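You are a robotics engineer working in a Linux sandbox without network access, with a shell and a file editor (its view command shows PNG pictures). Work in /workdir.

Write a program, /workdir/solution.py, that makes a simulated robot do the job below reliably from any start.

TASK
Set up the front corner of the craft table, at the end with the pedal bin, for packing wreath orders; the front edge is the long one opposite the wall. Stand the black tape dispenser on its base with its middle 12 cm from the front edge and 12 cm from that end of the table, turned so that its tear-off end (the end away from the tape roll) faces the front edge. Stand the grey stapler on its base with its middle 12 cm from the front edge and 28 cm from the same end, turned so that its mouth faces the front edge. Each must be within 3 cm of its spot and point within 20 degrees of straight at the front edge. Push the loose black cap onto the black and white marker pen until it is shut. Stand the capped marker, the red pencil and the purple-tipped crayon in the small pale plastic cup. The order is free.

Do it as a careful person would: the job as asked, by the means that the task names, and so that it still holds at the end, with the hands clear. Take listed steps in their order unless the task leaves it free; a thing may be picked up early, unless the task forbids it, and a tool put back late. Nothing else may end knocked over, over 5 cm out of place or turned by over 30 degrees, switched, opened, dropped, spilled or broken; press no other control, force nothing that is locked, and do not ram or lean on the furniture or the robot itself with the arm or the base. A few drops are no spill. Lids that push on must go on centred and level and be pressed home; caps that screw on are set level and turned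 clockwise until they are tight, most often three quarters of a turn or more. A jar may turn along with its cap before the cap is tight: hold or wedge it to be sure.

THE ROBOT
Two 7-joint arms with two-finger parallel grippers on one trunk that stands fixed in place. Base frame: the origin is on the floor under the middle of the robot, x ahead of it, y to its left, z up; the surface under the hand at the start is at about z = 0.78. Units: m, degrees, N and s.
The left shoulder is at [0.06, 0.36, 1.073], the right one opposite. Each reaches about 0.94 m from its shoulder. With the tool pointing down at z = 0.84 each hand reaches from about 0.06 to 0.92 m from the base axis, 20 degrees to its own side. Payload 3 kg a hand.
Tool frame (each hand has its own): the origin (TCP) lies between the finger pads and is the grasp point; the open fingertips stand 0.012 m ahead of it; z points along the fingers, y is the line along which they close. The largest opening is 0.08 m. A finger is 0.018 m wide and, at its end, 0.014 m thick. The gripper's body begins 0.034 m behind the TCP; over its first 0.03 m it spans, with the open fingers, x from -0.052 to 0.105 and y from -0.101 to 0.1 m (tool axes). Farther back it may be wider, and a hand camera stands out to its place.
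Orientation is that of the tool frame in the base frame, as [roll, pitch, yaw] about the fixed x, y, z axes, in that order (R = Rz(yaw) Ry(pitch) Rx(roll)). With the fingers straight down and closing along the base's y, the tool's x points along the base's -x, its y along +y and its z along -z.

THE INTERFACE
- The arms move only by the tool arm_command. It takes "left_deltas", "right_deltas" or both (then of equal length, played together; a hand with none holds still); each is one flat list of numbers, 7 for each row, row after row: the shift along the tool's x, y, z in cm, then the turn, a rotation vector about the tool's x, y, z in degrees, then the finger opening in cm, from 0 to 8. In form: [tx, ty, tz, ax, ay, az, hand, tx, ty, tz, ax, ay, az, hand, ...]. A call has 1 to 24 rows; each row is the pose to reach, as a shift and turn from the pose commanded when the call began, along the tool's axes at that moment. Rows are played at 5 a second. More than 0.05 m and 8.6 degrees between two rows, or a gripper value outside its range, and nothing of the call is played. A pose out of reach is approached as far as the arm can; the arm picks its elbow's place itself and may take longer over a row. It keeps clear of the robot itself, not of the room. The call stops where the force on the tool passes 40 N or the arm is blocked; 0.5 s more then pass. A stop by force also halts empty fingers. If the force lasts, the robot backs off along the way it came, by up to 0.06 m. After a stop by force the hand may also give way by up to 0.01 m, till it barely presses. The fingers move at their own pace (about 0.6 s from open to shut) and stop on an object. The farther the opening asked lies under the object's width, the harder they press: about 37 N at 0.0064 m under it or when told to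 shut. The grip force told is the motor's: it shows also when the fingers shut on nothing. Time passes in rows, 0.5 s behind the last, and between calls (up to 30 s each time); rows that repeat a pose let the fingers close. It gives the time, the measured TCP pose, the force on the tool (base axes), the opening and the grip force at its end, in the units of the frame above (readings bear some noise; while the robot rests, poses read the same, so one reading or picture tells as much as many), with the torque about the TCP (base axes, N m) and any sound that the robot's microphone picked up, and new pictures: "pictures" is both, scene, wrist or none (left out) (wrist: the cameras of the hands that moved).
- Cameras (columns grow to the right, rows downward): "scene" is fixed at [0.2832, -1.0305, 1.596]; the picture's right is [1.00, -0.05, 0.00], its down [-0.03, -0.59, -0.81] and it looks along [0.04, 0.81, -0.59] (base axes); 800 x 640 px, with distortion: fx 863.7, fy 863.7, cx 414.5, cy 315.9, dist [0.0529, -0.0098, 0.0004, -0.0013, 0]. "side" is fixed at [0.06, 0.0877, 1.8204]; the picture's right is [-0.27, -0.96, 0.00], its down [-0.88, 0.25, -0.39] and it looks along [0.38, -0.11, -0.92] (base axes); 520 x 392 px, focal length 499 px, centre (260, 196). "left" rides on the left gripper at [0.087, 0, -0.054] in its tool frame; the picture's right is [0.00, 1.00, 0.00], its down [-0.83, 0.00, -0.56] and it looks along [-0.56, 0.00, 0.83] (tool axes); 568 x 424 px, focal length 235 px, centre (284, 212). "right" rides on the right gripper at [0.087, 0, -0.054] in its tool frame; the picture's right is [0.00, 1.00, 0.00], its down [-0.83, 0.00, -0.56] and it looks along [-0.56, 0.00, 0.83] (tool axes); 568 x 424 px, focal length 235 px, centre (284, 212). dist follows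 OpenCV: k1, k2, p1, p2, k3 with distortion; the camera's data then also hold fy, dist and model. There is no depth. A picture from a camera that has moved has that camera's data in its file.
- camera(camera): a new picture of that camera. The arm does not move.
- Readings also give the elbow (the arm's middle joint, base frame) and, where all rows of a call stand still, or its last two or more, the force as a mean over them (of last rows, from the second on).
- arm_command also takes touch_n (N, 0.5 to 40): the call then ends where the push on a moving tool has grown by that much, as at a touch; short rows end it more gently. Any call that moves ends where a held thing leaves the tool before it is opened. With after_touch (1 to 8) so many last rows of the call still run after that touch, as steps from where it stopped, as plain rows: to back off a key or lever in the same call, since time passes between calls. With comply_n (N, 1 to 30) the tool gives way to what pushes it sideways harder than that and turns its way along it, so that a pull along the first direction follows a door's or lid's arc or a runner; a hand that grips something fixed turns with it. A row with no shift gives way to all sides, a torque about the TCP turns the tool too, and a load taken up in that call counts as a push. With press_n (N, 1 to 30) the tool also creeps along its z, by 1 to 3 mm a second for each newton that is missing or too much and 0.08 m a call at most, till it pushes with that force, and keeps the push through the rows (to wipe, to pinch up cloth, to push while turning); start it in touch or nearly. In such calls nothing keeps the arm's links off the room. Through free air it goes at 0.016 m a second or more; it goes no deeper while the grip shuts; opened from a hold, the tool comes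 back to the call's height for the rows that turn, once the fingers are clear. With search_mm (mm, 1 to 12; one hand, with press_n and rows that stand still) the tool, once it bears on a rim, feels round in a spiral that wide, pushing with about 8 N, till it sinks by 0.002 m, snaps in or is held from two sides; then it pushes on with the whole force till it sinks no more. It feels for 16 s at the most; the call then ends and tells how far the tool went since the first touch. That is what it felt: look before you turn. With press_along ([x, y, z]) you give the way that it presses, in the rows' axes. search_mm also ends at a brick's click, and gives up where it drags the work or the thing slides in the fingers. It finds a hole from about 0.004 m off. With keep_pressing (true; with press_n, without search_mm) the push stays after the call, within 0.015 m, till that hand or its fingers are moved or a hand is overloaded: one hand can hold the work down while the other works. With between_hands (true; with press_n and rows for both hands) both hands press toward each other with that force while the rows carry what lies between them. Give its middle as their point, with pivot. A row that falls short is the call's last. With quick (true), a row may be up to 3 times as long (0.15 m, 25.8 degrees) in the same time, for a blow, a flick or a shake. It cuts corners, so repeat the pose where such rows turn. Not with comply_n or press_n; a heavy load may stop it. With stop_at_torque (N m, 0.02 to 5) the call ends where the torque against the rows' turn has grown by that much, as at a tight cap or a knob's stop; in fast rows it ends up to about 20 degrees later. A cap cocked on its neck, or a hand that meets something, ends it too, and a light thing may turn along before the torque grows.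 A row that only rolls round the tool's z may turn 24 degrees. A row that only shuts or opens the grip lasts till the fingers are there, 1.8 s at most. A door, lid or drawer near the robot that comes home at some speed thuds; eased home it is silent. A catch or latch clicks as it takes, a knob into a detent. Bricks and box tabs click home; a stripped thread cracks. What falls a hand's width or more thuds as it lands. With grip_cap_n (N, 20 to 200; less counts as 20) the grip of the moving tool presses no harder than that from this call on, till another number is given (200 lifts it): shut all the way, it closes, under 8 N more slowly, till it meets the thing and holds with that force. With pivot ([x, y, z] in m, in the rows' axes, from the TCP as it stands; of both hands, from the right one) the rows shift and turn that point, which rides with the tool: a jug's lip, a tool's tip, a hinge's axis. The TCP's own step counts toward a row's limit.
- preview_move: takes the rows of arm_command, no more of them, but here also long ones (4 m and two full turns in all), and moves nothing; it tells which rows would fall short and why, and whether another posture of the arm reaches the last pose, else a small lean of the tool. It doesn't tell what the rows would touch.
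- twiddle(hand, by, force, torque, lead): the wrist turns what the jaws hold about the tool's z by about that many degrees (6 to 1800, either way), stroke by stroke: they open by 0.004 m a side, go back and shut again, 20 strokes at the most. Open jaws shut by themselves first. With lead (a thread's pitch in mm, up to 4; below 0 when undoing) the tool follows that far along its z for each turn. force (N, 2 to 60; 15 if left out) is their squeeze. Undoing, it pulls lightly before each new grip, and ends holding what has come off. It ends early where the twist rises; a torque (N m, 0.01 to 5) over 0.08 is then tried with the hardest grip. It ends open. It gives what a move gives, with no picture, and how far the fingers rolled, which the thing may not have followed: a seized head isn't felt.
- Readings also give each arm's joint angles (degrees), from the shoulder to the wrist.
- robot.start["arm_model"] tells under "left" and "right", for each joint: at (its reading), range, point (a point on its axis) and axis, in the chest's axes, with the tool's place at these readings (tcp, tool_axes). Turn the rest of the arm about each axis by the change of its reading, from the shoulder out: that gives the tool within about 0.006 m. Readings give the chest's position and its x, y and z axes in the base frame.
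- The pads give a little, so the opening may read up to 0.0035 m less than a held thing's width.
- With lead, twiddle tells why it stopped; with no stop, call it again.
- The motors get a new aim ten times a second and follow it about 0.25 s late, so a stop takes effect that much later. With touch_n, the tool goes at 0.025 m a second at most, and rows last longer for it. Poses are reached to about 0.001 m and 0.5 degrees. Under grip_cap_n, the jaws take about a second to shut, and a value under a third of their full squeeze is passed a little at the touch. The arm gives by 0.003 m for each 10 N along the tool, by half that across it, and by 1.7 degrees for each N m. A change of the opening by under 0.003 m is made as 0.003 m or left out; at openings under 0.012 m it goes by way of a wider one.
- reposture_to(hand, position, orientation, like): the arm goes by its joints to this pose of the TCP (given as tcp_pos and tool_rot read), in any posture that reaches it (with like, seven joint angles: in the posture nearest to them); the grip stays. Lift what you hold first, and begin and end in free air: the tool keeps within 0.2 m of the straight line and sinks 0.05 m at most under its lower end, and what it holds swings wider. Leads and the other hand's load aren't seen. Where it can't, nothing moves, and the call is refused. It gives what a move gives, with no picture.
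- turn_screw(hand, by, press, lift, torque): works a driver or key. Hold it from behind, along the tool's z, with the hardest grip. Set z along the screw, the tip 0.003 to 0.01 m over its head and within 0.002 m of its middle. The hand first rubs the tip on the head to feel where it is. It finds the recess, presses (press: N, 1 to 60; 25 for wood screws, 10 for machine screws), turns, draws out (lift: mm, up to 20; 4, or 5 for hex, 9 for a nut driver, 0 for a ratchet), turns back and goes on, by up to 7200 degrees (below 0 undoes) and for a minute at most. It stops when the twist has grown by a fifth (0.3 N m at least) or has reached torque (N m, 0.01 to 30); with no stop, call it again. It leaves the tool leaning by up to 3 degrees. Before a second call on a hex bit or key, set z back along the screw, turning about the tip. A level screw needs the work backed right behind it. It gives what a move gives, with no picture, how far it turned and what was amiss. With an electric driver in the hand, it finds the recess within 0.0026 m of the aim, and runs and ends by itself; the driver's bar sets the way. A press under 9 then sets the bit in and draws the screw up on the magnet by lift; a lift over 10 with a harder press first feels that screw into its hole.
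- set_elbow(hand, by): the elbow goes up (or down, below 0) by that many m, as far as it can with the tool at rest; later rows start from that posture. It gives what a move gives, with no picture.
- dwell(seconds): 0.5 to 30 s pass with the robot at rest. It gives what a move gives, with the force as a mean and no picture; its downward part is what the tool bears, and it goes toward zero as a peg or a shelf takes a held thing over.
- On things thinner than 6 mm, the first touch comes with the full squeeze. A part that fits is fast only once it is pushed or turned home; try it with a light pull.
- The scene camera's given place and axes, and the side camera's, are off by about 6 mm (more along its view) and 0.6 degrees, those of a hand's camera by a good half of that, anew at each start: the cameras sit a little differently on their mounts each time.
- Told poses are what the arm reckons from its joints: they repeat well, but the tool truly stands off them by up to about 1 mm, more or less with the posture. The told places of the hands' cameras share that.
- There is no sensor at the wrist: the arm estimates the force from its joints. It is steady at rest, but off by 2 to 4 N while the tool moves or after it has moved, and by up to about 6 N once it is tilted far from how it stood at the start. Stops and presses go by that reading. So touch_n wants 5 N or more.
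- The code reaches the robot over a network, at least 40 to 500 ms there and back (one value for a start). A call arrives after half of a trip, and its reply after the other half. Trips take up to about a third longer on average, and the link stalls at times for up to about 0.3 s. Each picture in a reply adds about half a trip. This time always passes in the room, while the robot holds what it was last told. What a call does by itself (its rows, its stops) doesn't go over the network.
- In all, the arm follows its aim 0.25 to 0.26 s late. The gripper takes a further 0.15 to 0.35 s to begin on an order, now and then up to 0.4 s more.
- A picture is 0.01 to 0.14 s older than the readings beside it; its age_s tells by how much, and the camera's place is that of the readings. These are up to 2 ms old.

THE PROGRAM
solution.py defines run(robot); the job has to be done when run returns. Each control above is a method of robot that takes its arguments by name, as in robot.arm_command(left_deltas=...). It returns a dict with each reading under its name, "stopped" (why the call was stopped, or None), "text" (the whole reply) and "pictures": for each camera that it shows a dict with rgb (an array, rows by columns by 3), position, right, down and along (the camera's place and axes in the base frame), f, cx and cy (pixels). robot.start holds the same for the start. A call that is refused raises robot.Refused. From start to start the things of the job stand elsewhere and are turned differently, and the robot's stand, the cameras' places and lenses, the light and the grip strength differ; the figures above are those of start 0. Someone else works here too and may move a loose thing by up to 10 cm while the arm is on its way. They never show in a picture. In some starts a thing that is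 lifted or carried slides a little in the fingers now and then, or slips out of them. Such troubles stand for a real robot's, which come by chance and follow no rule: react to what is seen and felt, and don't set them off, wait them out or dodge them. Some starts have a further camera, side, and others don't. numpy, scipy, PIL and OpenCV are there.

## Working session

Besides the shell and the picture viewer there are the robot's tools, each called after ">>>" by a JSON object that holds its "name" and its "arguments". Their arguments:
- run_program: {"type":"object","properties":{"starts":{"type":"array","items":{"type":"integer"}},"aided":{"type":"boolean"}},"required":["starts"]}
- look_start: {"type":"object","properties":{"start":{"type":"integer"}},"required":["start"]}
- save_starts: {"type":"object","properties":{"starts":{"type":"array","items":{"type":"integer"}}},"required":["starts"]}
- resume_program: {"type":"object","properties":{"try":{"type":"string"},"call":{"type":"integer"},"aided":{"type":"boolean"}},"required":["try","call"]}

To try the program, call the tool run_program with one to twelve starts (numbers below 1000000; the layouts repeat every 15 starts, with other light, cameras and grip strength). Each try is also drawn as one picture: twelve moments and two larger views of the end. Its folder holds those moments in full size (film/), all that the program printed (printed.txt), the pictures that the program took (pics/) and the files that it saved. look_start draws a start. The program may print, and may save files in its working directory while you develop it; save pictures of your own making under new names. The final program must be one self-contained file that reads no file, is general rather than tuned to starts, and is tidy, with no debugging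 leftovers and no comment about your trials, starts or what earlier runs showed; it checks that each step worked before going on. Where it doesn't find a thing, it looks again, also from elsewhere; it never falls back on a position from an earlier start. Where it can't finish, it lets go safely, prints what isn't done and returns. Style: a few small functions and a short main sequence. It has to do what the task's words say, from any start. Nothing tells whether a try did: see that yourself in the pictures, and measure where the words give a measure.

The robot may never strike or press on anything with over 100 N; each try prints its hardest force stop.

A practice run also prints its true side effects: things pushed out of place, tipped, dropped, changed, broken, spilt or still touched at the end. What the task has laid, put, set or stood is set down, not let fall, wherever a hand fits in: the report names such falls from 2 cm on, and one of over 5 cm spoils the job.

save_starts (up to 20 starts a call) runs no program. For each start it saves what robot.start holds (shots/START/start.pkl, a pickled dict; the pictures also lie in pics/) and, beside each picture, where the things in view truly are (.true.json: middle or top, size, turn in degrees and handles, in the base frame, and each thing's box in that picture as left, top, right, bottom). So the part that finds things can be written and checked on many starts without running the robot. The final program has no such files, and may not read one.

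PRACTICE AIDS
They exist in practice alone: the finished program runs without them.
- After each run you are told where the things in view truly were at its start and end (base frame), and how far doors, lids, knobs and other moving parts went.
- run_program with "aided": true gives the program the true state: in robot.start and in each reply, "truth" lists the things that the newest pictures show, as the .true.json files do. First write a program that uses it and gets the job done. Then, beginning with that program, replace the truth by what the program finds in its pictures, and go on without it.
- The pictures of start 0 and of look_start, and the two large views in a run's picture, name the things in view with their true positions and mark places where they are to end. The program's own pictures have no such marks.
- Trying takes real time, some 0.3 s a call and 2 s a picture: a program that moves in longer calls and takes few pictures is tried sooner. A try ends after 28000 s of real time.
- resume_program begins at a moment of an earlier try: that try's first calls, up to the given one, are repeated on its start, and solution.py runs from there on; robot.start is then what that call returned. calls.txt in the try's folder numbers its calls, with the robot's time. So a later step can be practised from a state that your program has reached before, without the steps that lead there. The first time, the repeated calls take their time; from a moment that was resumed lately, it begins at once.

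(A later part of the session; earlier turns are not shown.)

```bash
cd /workdir && cat src/30_reach.py src/40_table.py
```

```text
# ---------------------------------------------------------------- reaching
# A pose is (x, y, z, yaw, pitch). At pitch 0 the fingers point down and the camera stands on the
# side that yaw points to; a positive pitch tips the fingers toward that side.

def tool_axes(poses):
    """Rotation matrices of poses: their columns are the tool's x, y and z."""
    yaw, pitch = np.moveaxis(np.radians(np.asarray(poses, float)[..., 3:]), -1, 0)
    c, s, cp, sp = np.cos(yaw), np.sin(yaw), np.cos(pitch), np.sin(pitch)
    return np.stack([np.stack(axis, -1) for axis in
                     ([cp * c, cp * s, sp], [s, -c, 0 * c], [sp * c, sp * s, -cp])], -1)


def pose_with(point, target, yaw, pitch):
    """The pose that brings a point of the tool frame to a target."""
    return np.array([*(target - tool_axes([0, 0, 0, yaw, pitch]) @ point), yaw, pitch])


def view_pose(target, yaw, tilt, distance):
    """The pose from which the camera looks at a target, tilted from the vertical toward yaw."""
    return pose_with(CAMERA + distance * CAMERA_AXES[2], target, yaw, tilt + 34.2)


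def shifted(pose, by):
    return pose + [*by, 0, 0]


def steps_along(way):
    """Poses along a way that lie no farther apart than the arm's rows may."""
    way = np.array(way)
    way[:, 3] = np.unwrap(way[:, 3], period=360)
    strides = np.diff(way, axis=0)
    lengths = np.maximum(np.linalg.norm(strides[:, :3], axis=1) / 0.035, np.linalg.norm(strides[:, 3:], axis=1) / 7)
    gone = np.cumsum([0, *lengths + 1e-9])
    at = np.linspace(0, gone[-1], int(np.ceil(gone[-1])) + 1)[1:]
    return np.stack([np.interp(at, gone, values) for values in way.T], 1)


class Arm:
    """An arm's kinematics."""

    def __init__(self, start, name):
        model, chest = start['arm_model'][name], np.array(start['chest position'])
        self.side = 1 if name == 'left' else -1
        self.at, self.axes, self.tool = np.array(model['at']), np.array(model['axis']), np.transpose(model['tool_axes'])
        self.points, self.tcp = chest + model['point'], chest + model['tcp']
        self.low, self.high = np.transpose(model['range'])

    def forward(self, joints):
        """Tool positions, tool axes and Jacobians for rows of joint angles."""
        turn, shift, axes, points = np.eye(3)[None].repeat(len(joints), 0), 0, [], []
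        for axis, point, angle in zip(self.axes, self.points, np.radians(joints - self.at).T):
            axes.append(turn @ axis)
            points.append(turn @ point + shift)
            turn = turn @ Rotation.from_rotvec(np.outer(angle, axis)).as_matrix()
            shift = points[-1] - turn @ point
        tcp, axes = turn @ self.tcp + shift, np.stack(axes, 1)
        jacobian = np.concatenate([np.cross(axes, tcp[:, None] - np.stack(points, 1)), 0.3 * axes], 2)
        return tcp, turn @ self.tool, jacobian.transpose(0, 2, 1)

    def polar(self, poses):
        """Poses as (radius, bearing, z, roll, pitch) about the shoulder, the roll within the wrist's range."""
        x, y = (poses[..., :2] - self.points[0, :2]).T
        bearing = np.degrees(np.arctan2(y, x))
        middle = 180 - self.side * np.maximum(45 - abs(poses[..., 4]), 0)
        return np.stack([np.hypot(x, y), bearing, poses[..., 2],
                         middle + wrap(poses[..., 3] - bearing - middle), poses[..., 4]], -1)

    def sweep(self, start, end):
        """Poses along the way that swings round the shoulder from one pose to another."""
        radius, bearing, z, roll, pitch = np.linspace(self.polar(start), self.polar(end), 30).T
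        return np.c_[self.points[0, :2] + radius[:, None] * level(bearing)[..., :2], z, bearing + roll, pitch]

    def solve(self, poses):
        """Joint angles for poses, and the degrees that they keep from the limits (negative: out of reach)."""
        _, bearing, _, roll, _ = self.polar(poses).T
        joints = np.tile([0.0, 10, 0, 130, 0, 40, 0], (len(poses), 1))
        joints[:, 0], joints[:, 6] = -self.side * bearing, self.side * (roll - 180)
        for step in range(60):
            aims = poses * [1, 1, 1, 1, min(1, step / 20)]
            tcp, axes, jacobian = self.forward(joints)
            twist = Rotation.from_matrix(tool_axes(aims) @ axes.transpose(0, 2, 1)).as_rotvec()
            error = np.hstack([aims[:, :3] - tcp, 0.3 * twist])
            ease = -0.3 * ((2 * joints - self.low - self.high) / (self.high - self.low)) ** 7
            ease[:, 2] -= 0.002 * joints[:, 2]
            transposed = jacobian.transpose(0, 2, 1)
            change = np.degrees(ease + (transposed @ np.linalg.solve(
                jacobian @ transposed + 1e-4 * np.eye(6), error[..., None] - jacobian @ ease[..., None]))[..., 0])
            joints = np.clip(joints + change / np.maximum(1, abs(change).max(1, keepdims=True) / 12), self.low, self.high)
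        room = np.minimum(joints - self.low, self.high - joints)
        room[:, 3] = np.minimum(joints[:, 3] - 35, 3 * (self.high[3] - joints[:, 3]))
        return joints, np.where(np.linalg.norm(error, axis=1) < 0.003, room.min(1), -99)


# ---------------------------------------------------------------- the table

CELL = 0.002
XS, YS = np.arange(0, 1.2, CELL), np.arange(-0.9, 0.9, CELL)
SPOTS = dict(dispenser=(0.12, 0.12), stapler=(0.12, 0.28))      # from the front edge, from the bin's end
CAPS, ALIKE_ENDS = ('cap', 'fallen cap'), ('stapler', 'fallen cap')
CUP_FLOOR, CUP_RIM = (0.003, 0.0205), (0.06, 0.025)             # height and inner radius


def cells(points):
    return tuple(np.rint((points[..., k] - axis[0]) / CELL).astype(int).clip(0, len(axis) - 1)
                 for k, axis in enumerate((XS, YS)))


def in_cup(name, cup, foot, rim, end):
    """A pen on its end (0 or 1) in the cup; foot and rim tell where it is at these levels, 1 being at the wall."""
    low, high = (cup.origin + [*(np.array(at) / max(1, np.hypot(*at)) * (radius - WIDTH[name] / 2)), height]
                 for at, (height, radius) in ((foot, CUP_FLOOR), (rim, CUP_RIM)))
    axis = (high - low) / np.linalg.norm(high - low) * (-1) ** end
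    return Place(low - ENDS[name][end] * axis, axis)


def over_rim(name, cup, place):
    """What stands out of the cup of a pen's shape."""
    cut, sign = (cup.origin[2] + CUP_RIM[0] - place.origin[2]) / place.axis[2], np.sign(place.axis[2])
    return [(colour, np.c_[sign * np.maximum(sign * points[:, 0], sign * cut), points[:, 1:]])
            for colour, points in SHAPES[name] if (sign * (points[:, 0] - cut)).max() > 0.003]


class Table:
    """What is known of the table and of the things on it."""

    def __init__(self):
        self.z, self.corner, self.places, self.shut, self.seen_in_cup = 0.78, None, {}, False, set()
        self.clutter = np.zeros((len(XS), len(YS)), np.float32)

    def spot(self, inward, along):
        return placed(np.array([inward, along, 0]), self.corner)

    def pens_in_cup(self):
        return [name for name in PENS if name in self.places and abs(self.places[name].axis[2]) > 0.5]

    def solids(self, without=()):
        return [placed(points, place) for name, place in self.places.items() if name not in without
                for _, points in SHAPES[name]]

    def lift(self, points, margin, without=(), floor=-0.003):
        """How far each set of points must rise to keep a margin from the things and to stay over the floor."""
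        heights = self.clutter.copy()
        for name in set(self.places) - set(without):
            cloud = placed(CLOUDS[name], self.places[name])
            np.maximum.at(heights, cells(cloud), cloud[:, 2] - self.z)
        size = 2 * round(margin / CELL) + 1
        heights = cv2.dilate(heights, cv2.getStructuringElement(cv2.MORPH_ELLIPSE, (size, size)))[cells(points)]
        return (self.z + np.where(heights > 0, np.maximum(heights + margin, floor), floor) - points[..., 2]).max(-1)

    def clears(self, points, margin, without=()):
        return self.lift(points, margin, without) < 0

    def off_edges(self, points):
        """How far points lie inside the front edge and the bin's end."""
        return ((points[..., :3] - self.corner.origin) @ np.transpose([self.corner.axis, np.cross(UP, self.corner.axis)])).min(-1)

    def search(self, name, views, near=None):
        """The best (match, place) of a thing that rests on the table, anywhere or within 13 cm of a place."""
        found = []
        for view in views:
            middle, reach = (near.origin[:2], 0.13) if near else (view.origin[:2], np.array([0.25, 0.42]))
            low, high = np.maximum(middle - reach, self.corner.origin[:2]), middle + reach
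            if (high - low).min() > 0.01:
                found += view.search(name, np.transpose([low, high]), self.z)
        feet = np.reshape([place.origin for _, place in found], (-1, 1, 3)) * [1, 1, 0] + self.z * UP
        found = [(match + 0.04 * bool(near and near.axis @ place.axis > 0 and name in ALIKE_ENDS), place)
                 for (match, place), free in zip(found, self.clears(feet, 0.008, [name])) if free]
        return max(found, key=lambda entry: entry[0], default=(0, None))

    def find(self, name, views):
        """Look for a thing where it was, then round there. Tells whether it was seen."""
        before = self.places[name]
        before = before._replace(origin=np.array([*before.origin[:2], self.z + REST[name]]))
        match, place = max((view.refine(SHAPES[name], before) for view in views), key=lambda entry: entry[0])
        if match < SURE:
            match, place = max((match, place), self.search(name, views, before), key=lambda entry: entry[0])
        moved = np.linalg.norm(place.origin - before.origin) > 0.012
        if match < (EXPECTED if not moved else SURE if name in CAPS else LIKELY):
            return False
        for pen in self.pens_in_cup() if name == 'cup' else ():
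            self.places[pen] = self.places[pen]._replace(origin=self.places[pen].origin + place.origin - before.origin)
        self.places[name] = place
        return True

    def confirm(self, name, view):
        if not self.find(name, [view]):
            raise Setback(f'the {name} is not where it was')

    def find_in_cup(self, name, views):
        """Look for a pen in the cup. Tells whether it was seen there."""
        cup = self.places['cup']

        def match(at, end):
            place = in_cup(name, cup, at[:2], at[2:], end)
            return np.mean(sorted(view.match(over_rim(name, cup, place), place) for view in views)[-2:])
        guesses = [(np.r_[level(rim + turn)[:2], level(rim)[:2]], end)
                   for rim, turn, end in product(range(0, 360, 20), range(0, 360, 60), (0, 1))]
        guess, end = max(guesses, key=lambda entry: match(*entry))
        best, by = climb(lambda by: match(guess + by, end), [0.3, 0.3, 0.15, 0.15], 2)
        if best >= EXPECTED:
            self.places[name] = in_cup(name, cup, *np.split(guess + by, 2), end)
            self.seen_in_cup.add(name)
        return best >= EXPECTED

    def locate(self, views):
        strength, corner = find_corner(views, self.z)
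        if strength < 0.3:
            raise Setback("the table's corner is not to be seen")
        self.corner = corner

    def find_cap(self, views):
        """From one side a standing cap may pass for a fallen one, so two views must agree."""
        found = [(name, self.search(name, views)[1]) for name in CAPS]
        matches = [place and np.mean(sorted(view.refine(SHAPES[name], place, 1)[0] for view in views)[-2:]) or 0 for name, place in found]
        if max(matches) >= SURE:
            self.places.update([found[np.argmax(matches)]])

    def take_stock(self, views):
        """Find the things in views of the whole table. A pen counts as in the cup until it is seen elsewhere."""
        self.clutter[:] = 0
        for name in [name for name in self.places if name not in self.pens_in_cup()]:
            if name in CAPS or not self.find(name, views):
                del self.places[name]
        for name in ('dispenser', 'stapler', 'cup', 'capped marker' if self.shut else 'marker', 'pencil', 'crayon'):
            if name not in self.places or name in self.pens_in_cup():
                match, place = self.search(name, views)
                if match >= (SURE if name in self.seen_in_cup else LIKELY):
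                    self.places[name] = place
        if not self.shut:
            self.find_cap(views)
        self.seen_in_cup &= set(self.pens_in_cup())
        self.clutter = carve(views, self.solids(), XS, YS, self.z)

    def goal(self, name):
        return Place(self.spot(*SPOTS[name]), -self.corner.axis)

    def is_done(self, name):
        if name in SPOTS and name in self.places:
            place, goal = self.places[name], self.goal(name)
            return np.linalg.norm(place.origin - goal.origin) < 0.018 and place.axis @ goal.axis > np.cos(np.radians(12))
        return name in self.pens_in_cup()

    def things_at(self, name, place):
        """The other things that a thing would touch at this place."""
        tree = KDTree(placed(CLOUDS[name], place))
        return [other for other, at in self.places.items() if other != name and tree.query(placed(CLOUDS[other], at))[0].min() < 0.008]

    def free_places(self, name, headings):
        """Places in the table's front part with room for a thing."""
        places = [resting(name, *self.spot(inward, along)[:2], heading, self.z) for inward, along, heading
                  in product(np.arange(0.1, 0.35, 0.04), np.arange(0.2, 0.8, 0.05), headings)
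                  if inward > 0.3 or along > 0.38]
        free = self.clears(np.array([placed(CLOUDS[name][::5], place) for place in places]), 0.03, [name])
        return [place for place, room in zip(places, free) if room]
```

```bash
cd /workdir && cat src/50_hand.py
```

```text
# ---------------------------------------------------------------- the hands

Load = namedtuple('Load', 'name place points')      # a held thing, in the tool frame
BODY_POINTS = filled(BODY, 0.012)
CARRY = 0.03                                        # the least height at which things are carried
PALM = extruded(100, (18, -34), (18, -50))           # the edge of the body that the camera sees


class Hand(Arm):
    """An arm with its gripper and camera."""

    def __init__(self, robot, name, readings, table):
        super().__init__(robot.start, name)
        self.robot, self.name, self.readings, self.table = robot, name, readings, table
        self.opening, self.load, self.camera_shift, self.other = 0.08, None, np.zeros(3), None

    def read(self, key):
        return np.array(self.readings[f'{self.name}_{key}'])

    def frame(self):
        return self.read('tcp_pos'), Rotation.from_euler('xyz', self.read('tool_rot'), degrees=True).as_matrix()

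    def pose(self):
        tcp, axes = self.frame()
        return np.array([*tcp, azimuth(axes[:, 1]) + 90, np.degrees(np.arctan2(axes[2, 0], -axes[2, 2]))])

    def picture(self):
        return self.robot.camera(camera=self.name)['pictures'][self.name]

    def view(self, picture, frame):
        """A view in which the hand and its load hide no thing by mistake."""
        tcp, axes = frame
        view = View(picture, axes @ self.camera_shift)
        screens = [PALM, *fingers(self.read('grip_width'))] + ([self.load.points] if self.load else [])
        view.screen([tcp + points @ axes.T for points in screens])
        return view

    def look(self):
        return self.view(self.picture(), self.frame())

    def check_load(self):
        """See how the held thing sits in the fingers by now."""
        (name, held, _), (tcp, axes) = self.load, self.frame()
        view, spread = View(self.picture(), axes @ self.camera_shift), np.array([0.005, 0.001, 0.002, 0.12])
        view.screen([tcp + PALM @ axes.T])

        def slid(by):
            turn = Rotation.from_rotvec([0, by[3], 0])
            return Place(tcp + axes @ (turn.apply(held.origin) + by[:3]), axes @ turn.apply(held.axis))

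        def fit(start, reach):
            return climb(lambda by: 0.4 * view.match(SHAPES[name], slid(by)) + 0.6 * trace(slid(by), reach)
                         - 0.003 * np.sum((by / spread) ** 2), spread * reach / 8, 2, start)
        trace = view.tracer(SHAPES[name], self.load_place())
        starts = [spread * [shift, 0, 0, turn] for shift, turn in product((-1, 0, 1), repeat=2)]
        self.take(name, slid(max((fit(fit(start, 4)[1], 1.5) for start in starts), key=lambda entry: entry[0])[1]))

    def rows(self, poses):
        tcp, axes = self.frame()
        turns = Rotation.from_matrix(axes.T @ tool_axes(poses)).as_rotvec(degrees=True)
        rows = np.c_[100 * (poses[:, :3] - tcp) @ axes, turns, np.full(len(poses), 100 * self.opening)]
        return {self.name + '_deltas': rows.ravel().tolist()}

    def play(self, poses, **options):
        """One call of the arm. Tells whether it was stopped."""
        self.readings.update(self.robot.arm_command(**self.rows(poses), **options))
        for hand in (self, self.other):
            if hand.load and hand.read('grip_width') < 0.55 * WIDTH[hand.load.name]:
                name = hand.load.name
                hand.grip(OPENING[name])
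                raise Setback(f'the {name} slipped out of the fingers')
        return bool(self.readings['stopped'])

    def follow(self, steps):
        steps = np.vstack([steps, steps[-1:]])
        for first in range(0, len(steps), 24):
            if self.play(steps[first:first + 24]):
                raise Setback(f'the {self.name} hand was stopped on its way')

    def move(self, *poses):
        """Straight from pose to pose."""
        self.follow(np.vstack([steps_along(ends) for ends in zip([self.pose(), *poses], poses)]))

    def feel(self, pose, force=6):
        """Slowly toward a pose, until something is touched. Gives the distance that was left."""
        way = pose - self.pose()
        way[3] = wrap(way[3])
        steps = np.linspace(pose - way, pose, 2 + int(np.linalg.norm(way[:3]) / 0.0014))[1:]
        any(self.play(steps[first:first + 24], touch_n=force) for first in range(0, len(steps), 24))
        return np.linalg.norm(pose[:3] - self.pose()[:3])

    def grip(self, opening):
        self.opening = opening
        if opening:
            self.load = None
        self.readings.update(self.robot.arm_command(**{self.name + '_deltas': [0] * 6 + [100 * opening]}))
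        return self.read('grip_width')

    def take(self, name, place):
        """Note that the fingers hold a thing that was at this place; they have drawn it between them."""
        tcp, axes = self.frame()
        axis = place.axis @ axes * [1, 0, 1]
        place = Place(tcp + axes @ ((place.origin - tcp) @ axes * [1, 0, 1]), axes @ axis / np.linalg.norm(axis))
        self.load = Load(name, Place((place.origin - tcp) @ axes, place.axis @ axes), (placed(CLOUDS[name][::3], place) - tcp) @ axes)
        self.table.places.pop(name, None)

    def load_place(self):
        tcp, axes = self.frame()
        return Place(tcp + axes @ self.load.place.origin, axes @ self.load.place.axis)

    def points_at(self, poses, opening, with_load=False):
        """Points all over the hand at each pose."""
        points = [BODY_POINTS, filled(fingers(opening), 0.006)] + ([self.load.points] if with_load and self.load else [])
        return np.float32(poses[:, None, :3]) + np.float32(np.vstack(points)) @ np.float32(tool_axes(poses).transpose(0, 2, 1))

    def rate(self, plans, opening, without):
        """How good each row of poses is, by the room round the hand and in its joints; -inf if it won't do."""
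        poses, back = np.unique(np.reshape(plans, (-1, 5)).round(3), axis=0, return_inverse=True)
        points = self.points_at(poses, opening)
        room = sum(self.table.clears(points, margin, without) * 1 for margin in (0.002, 0.007, 0.016))
        coarse, near = np.unique(np.round(poses * [50, 50, 50, 1, 1]) / [50, 50, 50, 1, 1], axis=0, return_inverse=True)
        ease = self.solve(coarse)[1][near.ravel()]
        room, ease = (values[back.ravel()].reshape(len(plans), -1).min(1) for values in (room, ease))
        return np.where((room > 0) & (ease > 2), room + np.minimum(ease, 30) / 10, -np.inf)

    def can_follow(self, steps):
        picks = np.unique(np.linspace(0, len(steps) - 1, 24).astype(int))
        return 'every row is in reach' in self.robot.preview_move(**self.rows(steps[picks]))['text']

    def routes(self, goal):
        """Ways to a pose that clear the things on the table. What is held goes the lowest way, and not over an edge."""
        start = self.pose()
        ways = [self.sweep(start, goal)]
        if self.load:
            aside = np.outer(np.sin(np.linspace(0, np.pi, len(ways[0]))), np.cross(UP, level(azimuth(goal - start))))
            ways += [np.c_[np.linspace(start, goal, len(aside))[:, :3] + bulge * aside, ways[0][:, 3:]]
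                     for bulge in (0, 0.06, -0.06, 0.12, -0.12)]
        costs = []
        for way in ways:
            points = self.points_at(way, max(self.opening, self.read('grip_width')), True)
            lifts = self.table.lift(points, 0.018, floor=CARRY - 0.002)
            way[:, 2] += maximum_filter1d(lifts, 9).clip(0)
            costs.append(way[:, 2].mean() + 0.1 * np.linalg.norm(np.diff(way[:, :2], axis=0), axis=1).sum()
                         + (self.load is not None and 3 * (0.1 - self.table.off_edges(way)).clip(0).mean()))
        for way in [ways[k] for k in np.argsort(costs)[:3]] + [shifted(ways[0], more * UP) for more in (0.06, 0.14)]:
            yield np.vstack([steps_along(part) for part in ([start, way[0]], way, [way[-1], goal])])

    def travel(self, goal, *then):
        """Go to a pose, if the arm can follow a clear way there and on through further poses. Tells whether it went."""
        for steps in self.routes(goal):
            if self.can_follow(np.vstack([steps, *map(steps_along, zip([goal, *then], then))])):
                self.follow(steps)
                return True
        return False

    def unwind(self, goal):
        """Rise well clear of the table and take the easiest posture for a pose over the goal. Tells whether it could."""
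        start, goal = (shifted(pose, max(0, self.table.z + 0.3 - pose[2]) * UP) for pose in (self.pose(), goal))
        self.move(start)
        x, y, z, yaw, pitch = goal.tolist()
        with suppress(self.robot.Refused):
            self.readings.update(self.robot.reposture_to(
                hand=self.name, position=[x, y, z], orientation=[180, -pitch, wrap(yaw)], like=self.solve(goal[None])[0][0].tolist()))
        return is_near(self.pose(), goal)

    def is_far_from(self, goal):
        """Whether the way to a pose is long, or begins with the elbow askew."""
        change = abs(self.polar(goal) - self.polar(self.pose()))
        return (change > [0.25, 45, 1, 60, 60]).any() or abs(self.read('joint angles')[2]) > 45

    def park(self):
        home = np.array([0.4, 0.52 * self.side, self.table.z + 0.37, 180, 0])
        if not (is_near(self.pose(), home) or self.unwind(home) or self.travel(home)):
            raise Setback(f'the {self.name} hand finds no way aside')


Option = namedtuple('Option', 'cost hand poses later aim', defaults=[(), None])


def is_near(pose, other):
    return np.linalg.norm(pose[:3] - other[:3]) < 0.03 and abs(wrap(pose[3:] - other[3:])).max() < 8


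def ranked(options, opening, without=()):
    """The options that have room and are in reach, as (score, option), the best first."""
    rated = []
    for hand in sorted({option.hand for option in options}, key=lambda hand: hand.side):
        own = [option for option in options if option.hand is hand]
        effort = abs(hand.polar(np.array([option.poses[0] for option in own])) - hand.polar(hand.pose())) @ [1, 0.01, 1, 0.002, 0.002]
        scores = hand.rate([[*option.poses, *option.later] for option in own], opening, without)
        rated += zip(scores - effort - [option.cost for option in own], own)
    return sorted((entry for entry in rated if entry[0] > -np.inf), key=lambda entry: -entry[0])


def approach(options, opening, without=()):
    """Take a hand to the first pose of the best option that its arm can follow."""
    best = [option for _, option in ranked(options, opening, without)[:8]]
    for number, option in enumerate(best * 2):
        hand = option.hand
        if not hand.other.load:
            hand.other.park()
        if not hand.load:
            hand.opening = opening
        if number == len(best) or not hand.load and hand.is_far_from(option.poses[0]):
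            hand.unwind(option.poses[0])
        if hand.travel(*option.poses):
            return option
    raise NoRoom('no hand has room and reach for it')


def home_in(table, name, options, opening, without=()):
    """Approach a thing, look again from there, and start over if that calls for another approach."""
    for _ in range(4):
        hand = approach(options(), opening, without).hand
        table.confirm(name, hand.look())
        best = ranked([option for option in options() if option.hand is hand and is_near(option.poses[0], hand.pose())], opening, without)
        if best:
            return best[0][1]
    raise Setback(f'the {name} does not stay in its place')
```

```bash
cd /workdir && cat src/60_steps.py src/90_main.py
```

```text
# ---------------------------------------------------------------- looking round

def look_at(hands, target, yaws, tilt, distance):
    """A view of a target from one of some sides. Gives the view and the side."""
    options = [Option(0, hand, [view_pose(target, yaw, tilt, distance)]) for hand, yaw in product(hands, yaws)]
    option = approach(options, 0.08)
    return option.hand.look(), option.poses[0][3]


def look_from_side(table, hands, name):
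    """From the side it shows best which end of a thing is its front."""
    if name not in table.places:
        raise Setback(f'the {name} is not to be seen')
    place = table.places[name]
    yaws = azimuth(place.axis) + np.array([70, 90, 110, 250, 270, 290])
    view, _ = look_at(hands, place.origin + 0.03 * UP, yaws, -50, 0.25)
    table.confirm(name, view)
    place = table.places[name]
    table.places[name] = max((view.refine(SHAPES[name], Place(place.origin, way * place.axis)) for way in (1, -1)),
                             key=lambda entry: entry[0])[1]


def look_into_cup(table, hands, pens):
    """Find these pens in the cup, from as many sides as it takes."""
    views, yaws = [], list(range(0, 360, 30))
    while yaws and pens:
        view, side = look_at(hands, table.places['cup'].origin + 0.08 * UP, yaws, -34, 0.26)
        views.append(view)
        yaws = [yaw for yaw in yaws if abs(wrap(yaw - side)) > 70]
        table.confirm('cup', view)
        if len(views) > 1:
            pens = [name for name in pens if not table.find_in_cup(name, views)]


def overview(table, hands, round_number):
    """Views of the table's front part from three places for each hand; each round takes other places."""
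    views, wander = [], 0.04 * level(130 * round_number) * bool(round_number)
    for hand in hands:
        shots = []
        for x, y in ((0.425, 0.28), (0.565, 0.24), (0.705, 0.2)):
            approach([Option(0, hand, [view_pose(np.array([x, y * hand.side, table.z]) + wander, 180, -14, 0.39)])], 0.08)
            shots.append((hand.picture(), hand.frame()))
        if not hand.camera_shift.any():
            hand.camera_shift = camera_shift([picture for picture, _ in shots], hand.read('grip_width'))
        views += [hand.view(*shot) for shot in shots]
    return views


def feel_table(table, hand):
    """The table's height, by a light touch on a bare spot."""
    poses = [np.array([*place.origin[:2], table.z + 0.05, 180, 0]) for place in table.free_places('cup', [0])]
    hover = approach([Option(0, hand, [pose, shifted(pose, -0.037 * UP)]) for pose in poses], 0.03).poses[0]
    hand.feel(shifted(hover, -0.08 * UP))
    height = hand.pose()[2] - FINGERTIPS
    hand.move(hover)
    return height


def survey(table, hands, round_number):
    """Find the table's corner and height, the first time, and all the things."""
    views = overview(table, hands, round_number)
    if table.corner is None:
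        table.locate(views)
        table.take_stock(views)
        table.z = min(feel_table(table, hand) for hand in hands)
        table.locate(views)
    table.take_stock(views)
    pens = [name for name in PENS[not table.shut:] if name in table.pens_in_cup() or name not in table.places]
    if pens and 'cup' in table.places:
        look_into_cup(table, hands, pens)
        table.take_stock(views)


# ---------------------------------------------------------------- taking and setting down

HOVER = 0.08
# How things are gripped: the TCP's height over the table, the pitches, and the holds as
# (place along the thing, turn of the tool against it), the preferred ones first.
Grip = namedtuple('Grip', 'height pitches holds')
GRIPS = {
    'dispenser': Grip(0.047, (0, -15, 15), [(-0.012, 0), (-0.012, 180)]),
    'stapler': Grip(0.046, (0, -15, 15), [(-0.005, 0), (-0.005, 180)]),
    'marker': Grip(0.014, (0, 10, 20), [(-0.01, 0), (-0.025, 0), (-0.04, 0)]),
    'cap': Grip(0.038, (0,), [(0, turn) for turn in range(0, 360, 30)]),
    'fallen cap': Grip(0.014, (-20,), [(-0.012, 180)]),
    'capped marker': Grip(0.014, (-10, 0), [(0.045, 0), (0.022, 0), (-0.035, 180)]),
    'crayon': Grip(0, (-10,), [(-0.034, 180), (0.03, 0)]),
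    'pencil': Grip(0, (-10, 0), [(-0.052, 180), (0.052, 0), (-0.025, 180), (0.025, 0)]),
}


def any_grip(name):
    """The grips that will do just to move a thing."""
    grip = GRIPS[name]
    return grip._replace(pitches=(0, 10, -10, 20), holds=list(product({0} | {at for at, _ in grip.holds}, (0, 180))) + grip.holds)


def grasp_options(table, hands, name, grip, goal=None):
    """Ways to take a thing; with a goal, only those that can also set it down there."""
    def poses(place, station, turn, pitch):
        heading = 0 if name in UPRIGHT else azimuth(place.axis)
        tips = FINGERTIPS * np.cos(np.radians(pitch)) + 0.009 * abs(np.sin(np.radians(pitch)))
        pose = np.array([*(place.origin + station * level(heading))[:2], table.z + max(grip.height, tips), heading + turn, pitch])
        return [shifted(pose, HOVER * UP), pose]
    return [Option(0.5 * order + 0.3 * rank * (name not in UPRIGHT), hand, poses(table.places[name], *hold, pitch),
                   poses(goal, *hold, pitch) if goal else ())
            for hand, (rank, hold), (order, pitch) in product(hands, enumerate(grip.holds), enumerate(grip.pitches))]


def fetch(table, hands, name, grip, goal=None):
    """Take a thing with the hand that suits best. Gives that hand."""
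    option = home_in(table, name, lambda: grasp_options(table, hands, name, grip, goal), OPENING[name], [name])
    hand, (hover, pose) = option.hand, option.poses
    hand.move(hover, shifted(pose, 0.04 * UP))
    if hand.feel(pose, 8) > 0.004 or abs(hand.grip(0) + 0.001 - WIDTH[name]) > 0.2 * WIDTH[name]:
        hand.grip(OPENING[name])
        hand.move(hover)
        raise Setback(f'the fingers missed the {name}')
    hand.take(name, table.places[name])
    return hand


def pose_holding(hand, point, axis, target, direction, yaw):
    """The pose with this yaw that brings a point and an axis of the tool frame to a target and a direction."""
    pitch = np.arctan2(direction[2], direction @ level(yaw)) + np.arctan2(axis[2], axis[0])
    return pose_with(point, target, yaw, wrap(np.degrees(pitch)))


def set_down(table, hand, goals):
    """Set the held thing down on the table at the best of some (cost, place)."""
    name, held, points = hand.load
    options = []
    for (cost, goal), turn in product(goals, range(0, 360, 30 if name in UPRIGHT else 180)):
        pose = pose_holding(hand, *held, *goal, turn + (0 if name in UPRIGHT else azimuth(goal.axis)))
        excess = max(0, abs(pose[4]) - 60)
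        pose = pose_with(held.origin, goal.origin, pose[3], pose[4].clip(-60, 60))
        pose[2] = table.z - (points @ tool_axes(pose)[2]).min()
        if excess < 40:
            options.append(Option(cost + excess / 10, hand, [shifted(pose, CARRY * UP), pose, shifted(pose, HOVER * UP)], aim=goal))
    option = approach(options, OPENING[name])
    if hand.feel(shifted(option.poses[1], -0.008 * UP)) > CARRY:
        hand.move(option.poses[2])
        raise Setback(f'something is in the way of the {name}')
    hand.grip(OPENING[name])
    table.places[name] = option.aim
    hand.move(option.poses[2])
    table.find(name, [hand.look()])


def put_aside(table, hand):
    """Set the held thing down where both hands reach it."""
    middle = np.array([0.5, 0.15 * hand.side * bool(hand.other.load)])
    places = table.free_places(hand.load.name, (90, 270, 0, 180))
    set_down(table, hand, [(15 * np.linalg.norm(place.origin[:2] - middle) - place.axis[1], place) for place in places])


def move_away(table, hands, names):
    """Put aside the first of these things that a hand can take."""
    for name in names:
        if name in GRIPS and not (name in PENS and table.is_done(name)):
            with suppress(NoRoom):
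                return put_aside(table, fetch(table, hands, name, any_grip(name)))
    raise NoRoom('what is in the way cannot be moved')


def obtain(table, hands, name, takers, goal=None):
    """Take a thing for its job with one of the takers; if need be, first move it or what is in the way."""
    if name not in table.places:
        raise Setback(f'the {name} is not to be seen')
    with suppress(NoRoom):
        return fetch(table, takers, name, GRIPS[name], goal)
    if any(hand.load for hand in hands):
        raise NoRoom(f'no free hand can take the {name}')
    options = grasp_options(table, hands, name, any_grip(name))
    move_away(table, hands, [other for other in (name, *table.places) if ranked(options, OPENING[name], [name, other])])
    return fetch(table, takers, name, GRIPS[name], goal)


# ---------------------------------------------------------------- the jobs

def stand_on_spot(table, hands, name):
    goal = table.goal(name)
    for other in table.things_at(name, goal):
        move_away(table, hands, [other])
    look_from_side(table, hands, name)
    set_down(table, obtain(table, hands, name, hands, goal), [(0, goal)])
    look_from_side(table, hands, name)
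    if not table.is_done(name):
        raise Setback(f'the {name} is off its spot')


def stand_cap_up(table, hands):
    """Stand a fallen cap on its mouth, which shows as a pitch-black disc."""
    origin, axis = table.places['fallen cap']
    view, _ = look_at(hands, origin, azimuth(axis) + np.array([-15, 0, 15, 165, 180, 195]), -45, 0.2)
    table.confirm('fallen cap', view)
    origin, axis = table.places['fallen cap']
    near = axis * np.sign(axis @ (view.origin - origin))
    is_mouth = view.maps['void'][view.covered([placed(turned((22.5, 5)), Place(origin, near))], 0)].mean() > 0.4
    table.places['fallen cap'] = Place(origin, near if is_mouth else -near)
    hand = obtain(table, hands, 'fallen cap', hands)
    hand.load = hand.load._replace(name='cap')
    put_aside(table, hand)


def meeting_pose(hand, point, gap=0):
    """The pose that holds the marker's nib at a point, slanting up to the right, or the cap's mouth a gap before it."""
    name, held, _ = hand.load
    way = (level(270) + UP) / np.sqrt(2)
    return pose_holding(hand, held.origin + ENDS[name][1] * held.axis, held.axis, point + gap * way, hand.side * way, 270)


def push_cap_on(holder, pusher, point):
    """One try from where both hands stand ready. Tells whether the cap snapped on."""
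    for hand, gap in ((pusher, 0.04), (holder, 0)):
        hand.check_load()
        hand.move(meeting_pose(hand, point, gap))
    far, near, home = (meeting_pose(pusher, point, gap) for gap in (0.04, 0.008, -0.031))
    pusher.move(near)
    pusher.feel(home)
    if 'snap' not in pusher.readings['text']:
        pusher.play(np.array([pusher.pose()] * 10), press_n=26, search_mm=5, press_along=pusher.load.place.axis.tolist())
    if 'snap' in pusher.readings['text']:
        return True
    pusher.move(near, far)
    return False


def shut_marker(table, hands):
    """The left hand holds the marker and the right one pushes the cap on; it then carries both."""
    holder, pusher = hands
    if 'fallen cap' in table.places:
        stand_cap_up(table, hands)
    if 'cap' not in table.places or not ranked(grasp_options(table, [pusher], 'cap', GRIPS['cap']), OPENING['cap'], ['cap']):
        put_aside(table, obtain(table, hands, 'cap', hands))
    obtain(table, hands, 'marker', [holder])
    points = [np.array([table.spot(inward, 0)[0], y, table.z + height])
              for inward, y, height in product((0.15, 0.2, 0.25), (0, 0.06, -0.06), (0.14, 0.17, 0.2, 0.28))]
    poses = [meeting_pose(holder, point) for point in points]
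    point = approach([Option(10 * pose[2], holder, [shifted(pose, [0, 0.14, 0]), pose], aim=point)
                      for pose, point in zip(poses, points)], OPENING['marker']).aim
    obtain(table, hands, 'cap', [pusher])
    approach([Option(0, pusher, [meeting_pose(pusher, point, gap) for gap in (0.04, -0.031)])], OPENING['cap'])
    holder.move(meeting_pose(holder, point))
    if not any(push_cap_on(holder, pusher, point) for _ in range(3)):
        for hand in hands:
            hand.move(shifted(hand.pose(), [0, 0.14 * hand.side, 0]))
        raise Setback('the cap does not snap on')
    table.shut, cap = True, pusher.load_place()
    holder.grip(OPENING['marker'])
    pusher.take('capped marker', Place(cap.origin + 0.0525 * cap.axis, -cap.axis))
    holder.move(shifted(holder.pose(), -0.06 * holder.frame()[1][:, 2]))


def widest_gap(table, radius, slant, yaw):
    """Where on the cup's floor a pen that comes down along a slant has most room, and how much. Its aim is least sure toward yaw."""
    cup, heights = table.places['cup'].origin, np.linspace(CUP_FLOOR[0], 0.13, 23)[:, None]
    spots = cup + np.array([[0, 0, 0], *(size * level(turn) for size in (0.008, 0.014, 0.017) for turn in range(0, 360, 15))])
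    lines = spots[:, None] + 0.03 * UP + (heights - 0.03) * slant + np.reshape([0, -0.006, 0.006], (3, 1, 1, 1)) * level(yaw)
    off = np.linalg.norm((lines - cup)[..., :2], axis=-1)
    gaps = [CUP_FLOOR[1] + 0.003 - off[..., 0], CUP_RIM[1] - off[..., 10]]
    for name in table.pens_in_cup():
        origin, axis = table.places[name]
        nearest = origin + np.clip((lines - origin) @ axis, *ENDS[name])[..., None] * axis
        gaps.append(np.linalg.norm(lines - nearest, axis=-1).min(-1) - WIDTH[name] / 2)
    room = np.min(gaps, 0) - radius
    room = (room[0] + room.min(0)) / 2
    return lines[0, room.argmax(), 0], room.max()


def cup_options(table, hand, name, held):
    """Ways to stand a held pen in the cup: from a look beside the cup, over it, down into it, and away."""
    foot, top = sorted((held.origin + end * held.axis for end in ENDS[name]), key=np.linalg.norm)[::-1]
    options = []
    for yaw, lean in product(range(0, 360, 15), (-15, -8, 0, 8, 15)):
        slant = UP + np.tan(np.radians(lean)) * level(yaw)
        spot, room = widest_gap(table, WIDTH[name] / 2, slant, yaw)
        pose = pose_holding(hand, foot, top - foot, spot, slant, yaw)
        over, (_, aside, back) = shifted(pose, 0.085 * slant), -tool_axes(pose).T
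        if room > -0.003 and abs(pose[4]) < 95:
            cost = -400 * min(room, 0.006) + 6 * slant[1] * (name == 'capped marker')
            beside = shifted(over * [1, 1, 1, 1, 0.7], 0.1 * back * [1, 1, 0])
            options += [Option(cost, hand, [shifted(beside, way * aside), over, pose, shifted(pose, 0.06 * back)]) for way in (0.08, -0.08)]
    return options


def lower_into_cup(table, hand):
    name = hand.load.name

    def options():
        if abs(hand.load.place.axis[2]) > 0.7:      # a pen that lies behind the fingers is seen too slantwise
            hand.check_load()
        return cup_options(table, hand, *hand.load[:2])
    start, over, pose, away = home_in(table, 'cup', options, WIDTH[name] + 0.008).poses
    hand.move(start, over, (3 * over + pose) / 4)
    short, cup = hand.feel(pose + (pose - over) / 8), table.places['cup']
    table.find('cup', [hand.look()])
    if short > 0.022 or np.linalg.norm(table.places['cup'].origin - cup.origin) > 0.02:
        hand.move(over, start)
        raise Setback(f'the {name} does not reach the bottom of the cup')
    table.places[name] = hand.load_place()
    hand.grip(WIDTH[name] + 0.01)
    hand.move(away)


def stand_in_cup(table, hands, name):
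    if 'cup' not in table.places:
        raise Setback('the cup is not to be seen')
    if name == 'capped marker' and not table.shut:
        shut_marker(table, hands)
    else:
        station, turn = GRIPS[name].holds[0]
        held = Place(np.array([-abs(station), 0, 0.009]), level(turn))
        obtain(table, hands, name, [hand for hand in hands if ranked(cup_options(table, hand, name, held), WIDTH[name] + 0.008)])
    lower_into_cup(table, next(hand for hand in hands if hand.load))
    look_into_cup(table, hands, table.pens_in_cup())
    if name not in table.seen_in_cup:
        raise Setback(f'the {name} is not to be seen in the cup')


JOBS = {'capped marker': stand_in_cup, 'dispenser': stand_on_spot, 'stapler': stand_on_spot,
        'crayon': stand_in_cup, 'pencil': stand_in_cup}


ROUNDS, TRIES = 16, 6       # surveys in all, and tries at one job


def let_go(table, hands):
    """Set down whatever is still held, and take the hands out of the way."""
    for hand in hands[::-1]:
        if hand.load:
            put_aside(table, hand)
    for hand in hands:
        hand.park()


def give_up(table, hands):
    """The last resort: lower what is held straight down and open the fingers."""
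    for hand in hands:
        with suppress(Setback):
            if hand.load:
                hand.feel(shifted(hand.pose(), (table.z - hand.pose()[2]) * UP))
                hand.grip(OPENING[hand.load.name])
                hand.move(shifted(hand.pose(), 0.15 * UP))


def report(table):
    for name in JOBS:
        if not table.is_done(name):
            print(f'Not done: the {name} is not in its place.')
        elif name in PENS and name not in table.seen_in_cup:
            print(f'Not confirmed: the {name} was stood in the cup but is not to be seen there.')
        else:
            print(f'Done: the {name} is in its place.')


def run(robot):
    table, readings = Table(), dict(robot.start)
    hands = left, right = [Hand(robot, name, readings, table) for name in ('left', 'right')]
    left.other, right.other = right, left
    failures = dict.fromkeys([None, *JOBS], 0)
    for round_number in range(ROUNDS):
        name = None
        try:
            if round_number:
                let_go(table, hands)
            survey(table, hands, round_number)
            to_do = [name for name in JOBS if not table.is_done(name) and failures[name] < TRIES]
            if not to_do:
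                break
            for name in sorted(to_do, key=lambda name: failures[name] // 2):
                JOBS[name](table, hands, name)
        except (Setback, robot.Refused) as trouble:
            print(f'Setback: {trouble}')
            failures[name] += 1
    with suppress(Setback, robot.Refused):
        let_go(table, hands)
    give_up(table, hands)
    report(table)
```

```bash
cd /workdir && cat dev.py dev_short.py sub.py lg.sh show.py mock.py
```

```text
# ======== dev logging (not part of the final program)
import pickle, time, traceback, os
TN = {'tape dispenser': 'dispenser', 'stapler': 'stapler', 'marker pen': 'marker', 'marker pen cap': 'cap', 'pencil': 'pencil', 'crayon': 'crayon', 'glue stick cup': 'cup'}
DEV = dict(n=0, calls=0, truth={}, table=None, hands=[], depth=0)
LOG = open('log.txt', 'w')
np.set_printoptions(precision=3, suppress=True, linewidth=200)
def log(*a):
    print(f"[{DEV['calls']}]", '  ' * DEV['depth'], *a, file=LOG, flush=True)
class Spy:
    def __init__(s, r): s.r = r; s.start = r.start; s.Refused = r.Refused; s.last = r.start
    def __getattr__(s, k):
        def call(**kw):
            DEV['calls'] += 1
            try: out = getattr(s.r, k)(**kw)
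            except s.Refused as e:
                DEV['calls'] -= 1; log('REFUSED', k, e, {a: np.round(b, 2).tolist() for a, b in kw.items() if a in ('position', 'orientation')}); raise
            if k == 'preview_move':
                if 'every row' not in out['text']: log('PREVIEW', out['text'][:160].replace('\n', ' '))
            elif k == 'camera':
                h = kw['camera']; DEV['n'] += 1
                tag = [f.name for f in traceback.extract_stack() if f.name in STEPS][-1:]
                d = {a: b for a, b in s.last.items() if a not in ('pictures', 'arm_model', 'text')}
                hand = [x for x in DEV['hands'] if x.name == h][0]
                d.update(pic=out['pictures'][h], cam=h, truth=out.get('truth'), shift=hand.camera_shift, load=hand.load and (hand.load.name, tuple(hand.load.place), hand.load.points),
                         places={a: tuple(b) for a, b in hand.table.places.items()}, z=hand.table.z, call=DEV['calls'])
                pickle.dump(d, open(f"{DEV['n']:03d}_{tag[0]}.pkl", 'wb'))
                for t in out.get('truth') or []:
                    n = TN.get(t['name'])
                    if n:
                        old = DEV['truth'].get(n)
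                        if old is None or np.linalg.norm(np.array(old['centre']) - t['centre']) > 0.003: log('  truth', n, t['centre'], t['yaw'], t['tilt'], 'pic', DEV['n'])
                        DEV['truth'][n] = t
            else:
                s.last = out
                if k != 'arm_command' and any(h.load and h.name == kw.get('hand') for h in DEV['hands']): log(k, kw.get('hand'), 'WITH LOAD')
                if out.get('heard'): log('HEARD', out['heard'])
                if out['stopped'] and 'as much as was asked' not in out['stopped']: log('STOP', out['stopped'][:200])
            return out
        return call
STEPS = 'survey overview feel_table look_from_side look_into_cup fetch set_down put_aside stand_on_spot shut_marker lower_into_cup stand_in_cup let_go push_cap_on stand_cap_up'.split()
def traced(f):
    def g(*a, **kw):
        log('>', f.__name__, *[x if isinstance(x, str) else x.name for x in a if isinstance(x, (str, Hand))]); DEV['depth'] += 1
        try: return f(*a, **kw)
        except Setback as e:
            if not hasattr(e, 'seen'): e.seen = 1; log('SETBACK', e)
            raise
        finally: DEV['depth'] -= 1
    g.__name__ = f.__name__
    return g
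for _n in STEPS:
    if _n in globals(): globals()[_n] = traced(globals()[_n])
JOBS = {k: globals()[f.__name__] for k, f in JOBS.items()}
def after(cls, name, say):
    f = getattr(cls, name) if cls else globals()[name]
    def g(*a, **kw):
        out = f(*a, **kw); say(out, *a); return out
    if cls: setattr(cls, name, g)
    else: globals()[name] = g
def _err(t, name):
    tr = DEV['truth'].get(name.split()[-1]); p = t.places.get(name)
    if not tr or not p: return p and (p.origin, p.axis)
    c = p.origin + (0.03 * UP if name == 'cup' else 0)
    return 'err mm', ((c - tr['centre']) * 1000).round(1).tolist(), 'az', round(azimuth(p.axis)), 'tilt', round(np.degrees(np.arccos(abs(p.axis[2])))), 'true', tr['yaw'], tr['tilt']
after(Table, 'find', lambda ok, t, name, views: len(views) == 1 and log('find', name, ok, round(views[0].match(SHAPES[name], t.places[name]), 2), *_err(t, name)))
after(Table, 'find_in_cup', lambda ok, t, name, views: log('in cup', name, ok, ok and [round(v.match(over_rim(name, t.places['cup'], t.places[name]), t.places[name]), 2) for v in views], *(_err(t, name) or [])))
after(Table, 'take_stock', lambda _, t, views: log('stock', round(t.z, 4), t.corner.origin, {n: p.origin[:2].round(3).tolist() for n, p in t.places.items()}))
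after(Hand, '__init__', lambda _, h, *a: DEV['hands'].append(h))
after(Hand, 'feel', lambda left, h, *a: log('feel', h.name, 'left mm', round(left * 1000, 1), 'F', h.read('force')))
after(Hand, 'grip', lambda w, h, o: log('grip', h.name, o, w))
after(None, 'approach', lambda o, *a: a[1] != 0.08 and log('approach', o.hand.name, o.poses[0], 'j', o.hand.read('joint angles').round().astype(int)))
def _cl(self, f=Hand.check_load):
    n, a, _ = self.load; f(self); b = self.load.place; tcp, axes = self.frame(); t = DEV['truth'].get(n.split()[-1])
    ang = lambda p: round(np.degrees(np.arctan2(p.axis[2], p.axis[0])), 1)
    log('check', n, 'before', (a.origin[::2] * 1000).round(1), ang(a), 'after', (b.origin[::2] * 1000).round(1), ang(b), 'tilt', round(np.degrees(np.arccos(abs(self.load_place().axis[2])))), 'true', t and ((np.array(t['centre']) - tcp) @ axes * 1000)[::2].round(1), t and t['tilt'])
Hand.check_load = _cl
after(None, 'camera_shift', lambda o, *a: log('camera', o * 1000))
_run = run
def run(robot):
    t0 = time.process_time(); spy = Spy(robot)
    try: _run(spy)
    except Exception: log(traceback.format_exc()); raise
    print('cpu', round(time.process_time() - t0), 'calls', DEV['calls'])
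ROUNDS = 6
def sub(f,a,b):
    f=f if '/' in f or f.startswith('dev') else [p for p in __import__('glob').glob('/workdir/src/*.py') if f in p][0]
    s=open(f).read(); assert s.count(a)==1,(f,a,s.count(a)); open(f,'w').write(s.replace(a,b))
def between(f,a,b,new):
    """replace from start of a up to (not including) b"""
    f=[p for p in __import__('glob').glob('/workdir/src/*.py') if f in p][0]
    s=open(f).read(); assert s.count(a)==1,(f,a,s.count(a)); i=s.index(a); j=s.index(b,i+1) if b else len(s); open(f,'w').write(s[:i]+new+s[j:])
#!/bin/bash
# lg.sh run from to
awk -F'[][]' -v a=${2:-0} -v b=${3:-99999} '$2>=a && $2<=b' runs/$1/log.txt | grep -v -E "stock|camera|feel_table|PREVIEW|> (look_|overview|stand_|set_down|lower)" | sed -E 's/ +/ /g; s/ \(the readings.*//; s/; the commanded.*//' | cut -c1-${W:-150}
# python3 show.py ncols scale files... : pictures with the believed places drawn
import sys
from ev import *
from mont import mont
def draw(f):
    d=pickle.load(open(f,'rb')); v=mkview(d,d['cam'],d['pic'],d['shift']); im=big(d['pic'])
    for n,p in d['places'].items():
        if (placed(CLOUDS[n],Place(*p))-v.origin).dot(v.axes[2]).min()>0.02: overlay(im,v,SHAPES[n],Place(*p))
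    if d['load']:
        p,R=tool(d,d['cam']); n,(o,a),_=d['load']; overlay(im,v,SHAPES[n],Place(p+R@o,R@a),(255,0,255))
    return im
if __name__=='__main__':
    fs=sys.argv[3:]; mont([draw(f) for f in fs],int(sys.argv[1]),'v/a.png',float(sys.argv[2]),['/'.join(f.split('/')[-2:]) for f in fs])
# kinematic mock: python3 mock.py first last seed spread [order]
import sys
from plan import *
class Refused(Exception): pass
class Mock:
    Refused=Refused
    def __init__(s,t,hs): s.t,s.hs,s.rd=t,{h.name:h for h in hs},hs[0].readings; s.high={}; s.n=0
    def poses(s,h,rows):
        tcp,ax=h.frame(); r=np.reshape(rows,(-1,7)); P=tcp+r[:,:3]/100@ax.T; R=ax@Rotation.from_rotvec(r[:,3:6],degrees=True).as_matrix()
        return np.array([[*p,azimuth(a[:,1])+90,np.degrees(np.arctan2(a[2,0],-a[2,2]))] for p,a in zip(P,R)]),r[-1,6]/100
    def put(s,h,pose):
        s.rd[h.name+'_tcp_pos']=pose[:3]; s.rd[h.name+'_tool_rot']=[180,-pose[4],pose[3]]; s.rd[h.name+'_joint angles']=np.zeros(7)
    def preview_move(s,**k):
        (key,rows),=k.items(); h=s.hs[key.split('_')[0]]
        return dict(text='every row is in reach' if h.solve(s.poses(h,rows)[0])[1].min()>-1 else 'no')
    def arm_command(s,**k):
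        key=[a for a in k if a.endswith('deltas')][0]; h=s.hs[key.split('_')[0]]; P,o=s.poses(h,k[key]); s.put(h,P[-1])
        if h.load: s.high[h.load.name]=max(s.high.get(h.load.name,0),round(float((P[:,2]+(h.load.points@tool_axes(P)[:,2].T).min(0)).max()-.78),2))
        if o: s.rd[h.name+'_grip_width']=o
        elif not h.load: s.rd[h.name+'_grip_width']=WIDTH[min(s.t.places,key=lambda n:np.linalg.norm(placed(CLOUDS[n],s.t.places[n])-P[-1,:3],axis=1).min())]
        return dict(stopped=None,text='snap')
    def reposture_to(s,hand,position,orientation,like):
        s.rd[hand+'_tcp_pos']=position; s.rd[hand+'_tool_rot']=orientation; s.rd[hand+'_joint angles']=np.zeros(7)
        if s.hs[hand].load: s.high['unwound']=s.hs[hand].load.name
        return {}
import ev
G=ev.__dict__
Hand.check_load=lambda s:None; Hand.look=lambda s:None; Table.find=lambda s,n,v:True
G['look_from_side']=lambda t,hs,n: G['look_at'](hs,t.places[n].origin+.03*UP,azimuth(t.places[n].axis)+np.array([70,90,110,250,270,290]),-50,.25)
def fic(t,n,v):
    cup=t.places['cup']; p=t.places[n]; end=int(p.axis[2]<0); up=p.axis*(-1)**end; d=(p.origin-cup.origin+up*.1)[:2]; d/=np.linalg.norm(d)
    if n=='capped marker': t.places[n]=in_cup(n,cup,-d,d,end)
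    t.seen_in_cup.add(n); return True
Table.find_in_cup=fic
def trial(s,seed,spread,order):
    t,hs=setup(s); rb=Mock(t,hs); rng=np.random.default_rng(seed*100+s); moved=''
    for h in hs: h.robot=rb
    if spread:
        for n in rng.choice(list(t.places),2,replace=False):
            for _ in range(50):
                p=t.places[n]; q=Place(p.origin+level(rng.uniform(0,360))*rng.uniform(.03,spread),Rotation.from_rotvec(UP*rng.normal(0,.4)).apply(p.axis))
                if t.clears(placed(CLOUDS[n],q),.012,[n]) and t.off_edges(placed(CLOUDS[n],q)).min()>0: t.places[n]=q; moved+=n+' '; break
    out=[]; todo=list(order); fails=0
    while todo and fails<5:
        n=todo.pop(0)
        try: G['JOBS'][n](t,hs,n)
        except Setback as e:
            out.append(f'{n}: {e} @'+'/'.join(f.name for f in traceback.extract_tb(e.__traceback__)[2:4])); todo.insert(1,n); fails+=1
            for h in hs:
                if h.load:
                    try: G['put_aside'](t,h)
                    except Setback: out.append('STUCK'); fails=9
        if not todo: todo=[n for n in order if not t.is_done(n)]
    print(s,moved,'OK' if not todo else 'FAIL',' '.join(f'{k[:4]} {v}' for k,v in rb.high.items()),rb.aside if hasattr(rb,'aside') else '',list(dict.fromkeys(out)),flush=True)
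    return t,hs
import traceback
_pa=G['put_aside']
def pa(t,h,*a): h.robot.aside=getattr(h.robot,'aside',[])+[h.load.name]; _pa(t,h,*a)
G['put_aside']=pa
if __name__=='__main__':
    a=sys.argv; order=list(JOBS)
    if len(a)>5: order=[order[int(k)] for k in a[5]]
    for s in range(int(a[1]),int(a[2])+1): trial(s,int(a[3]),float(a[4]),order)
```

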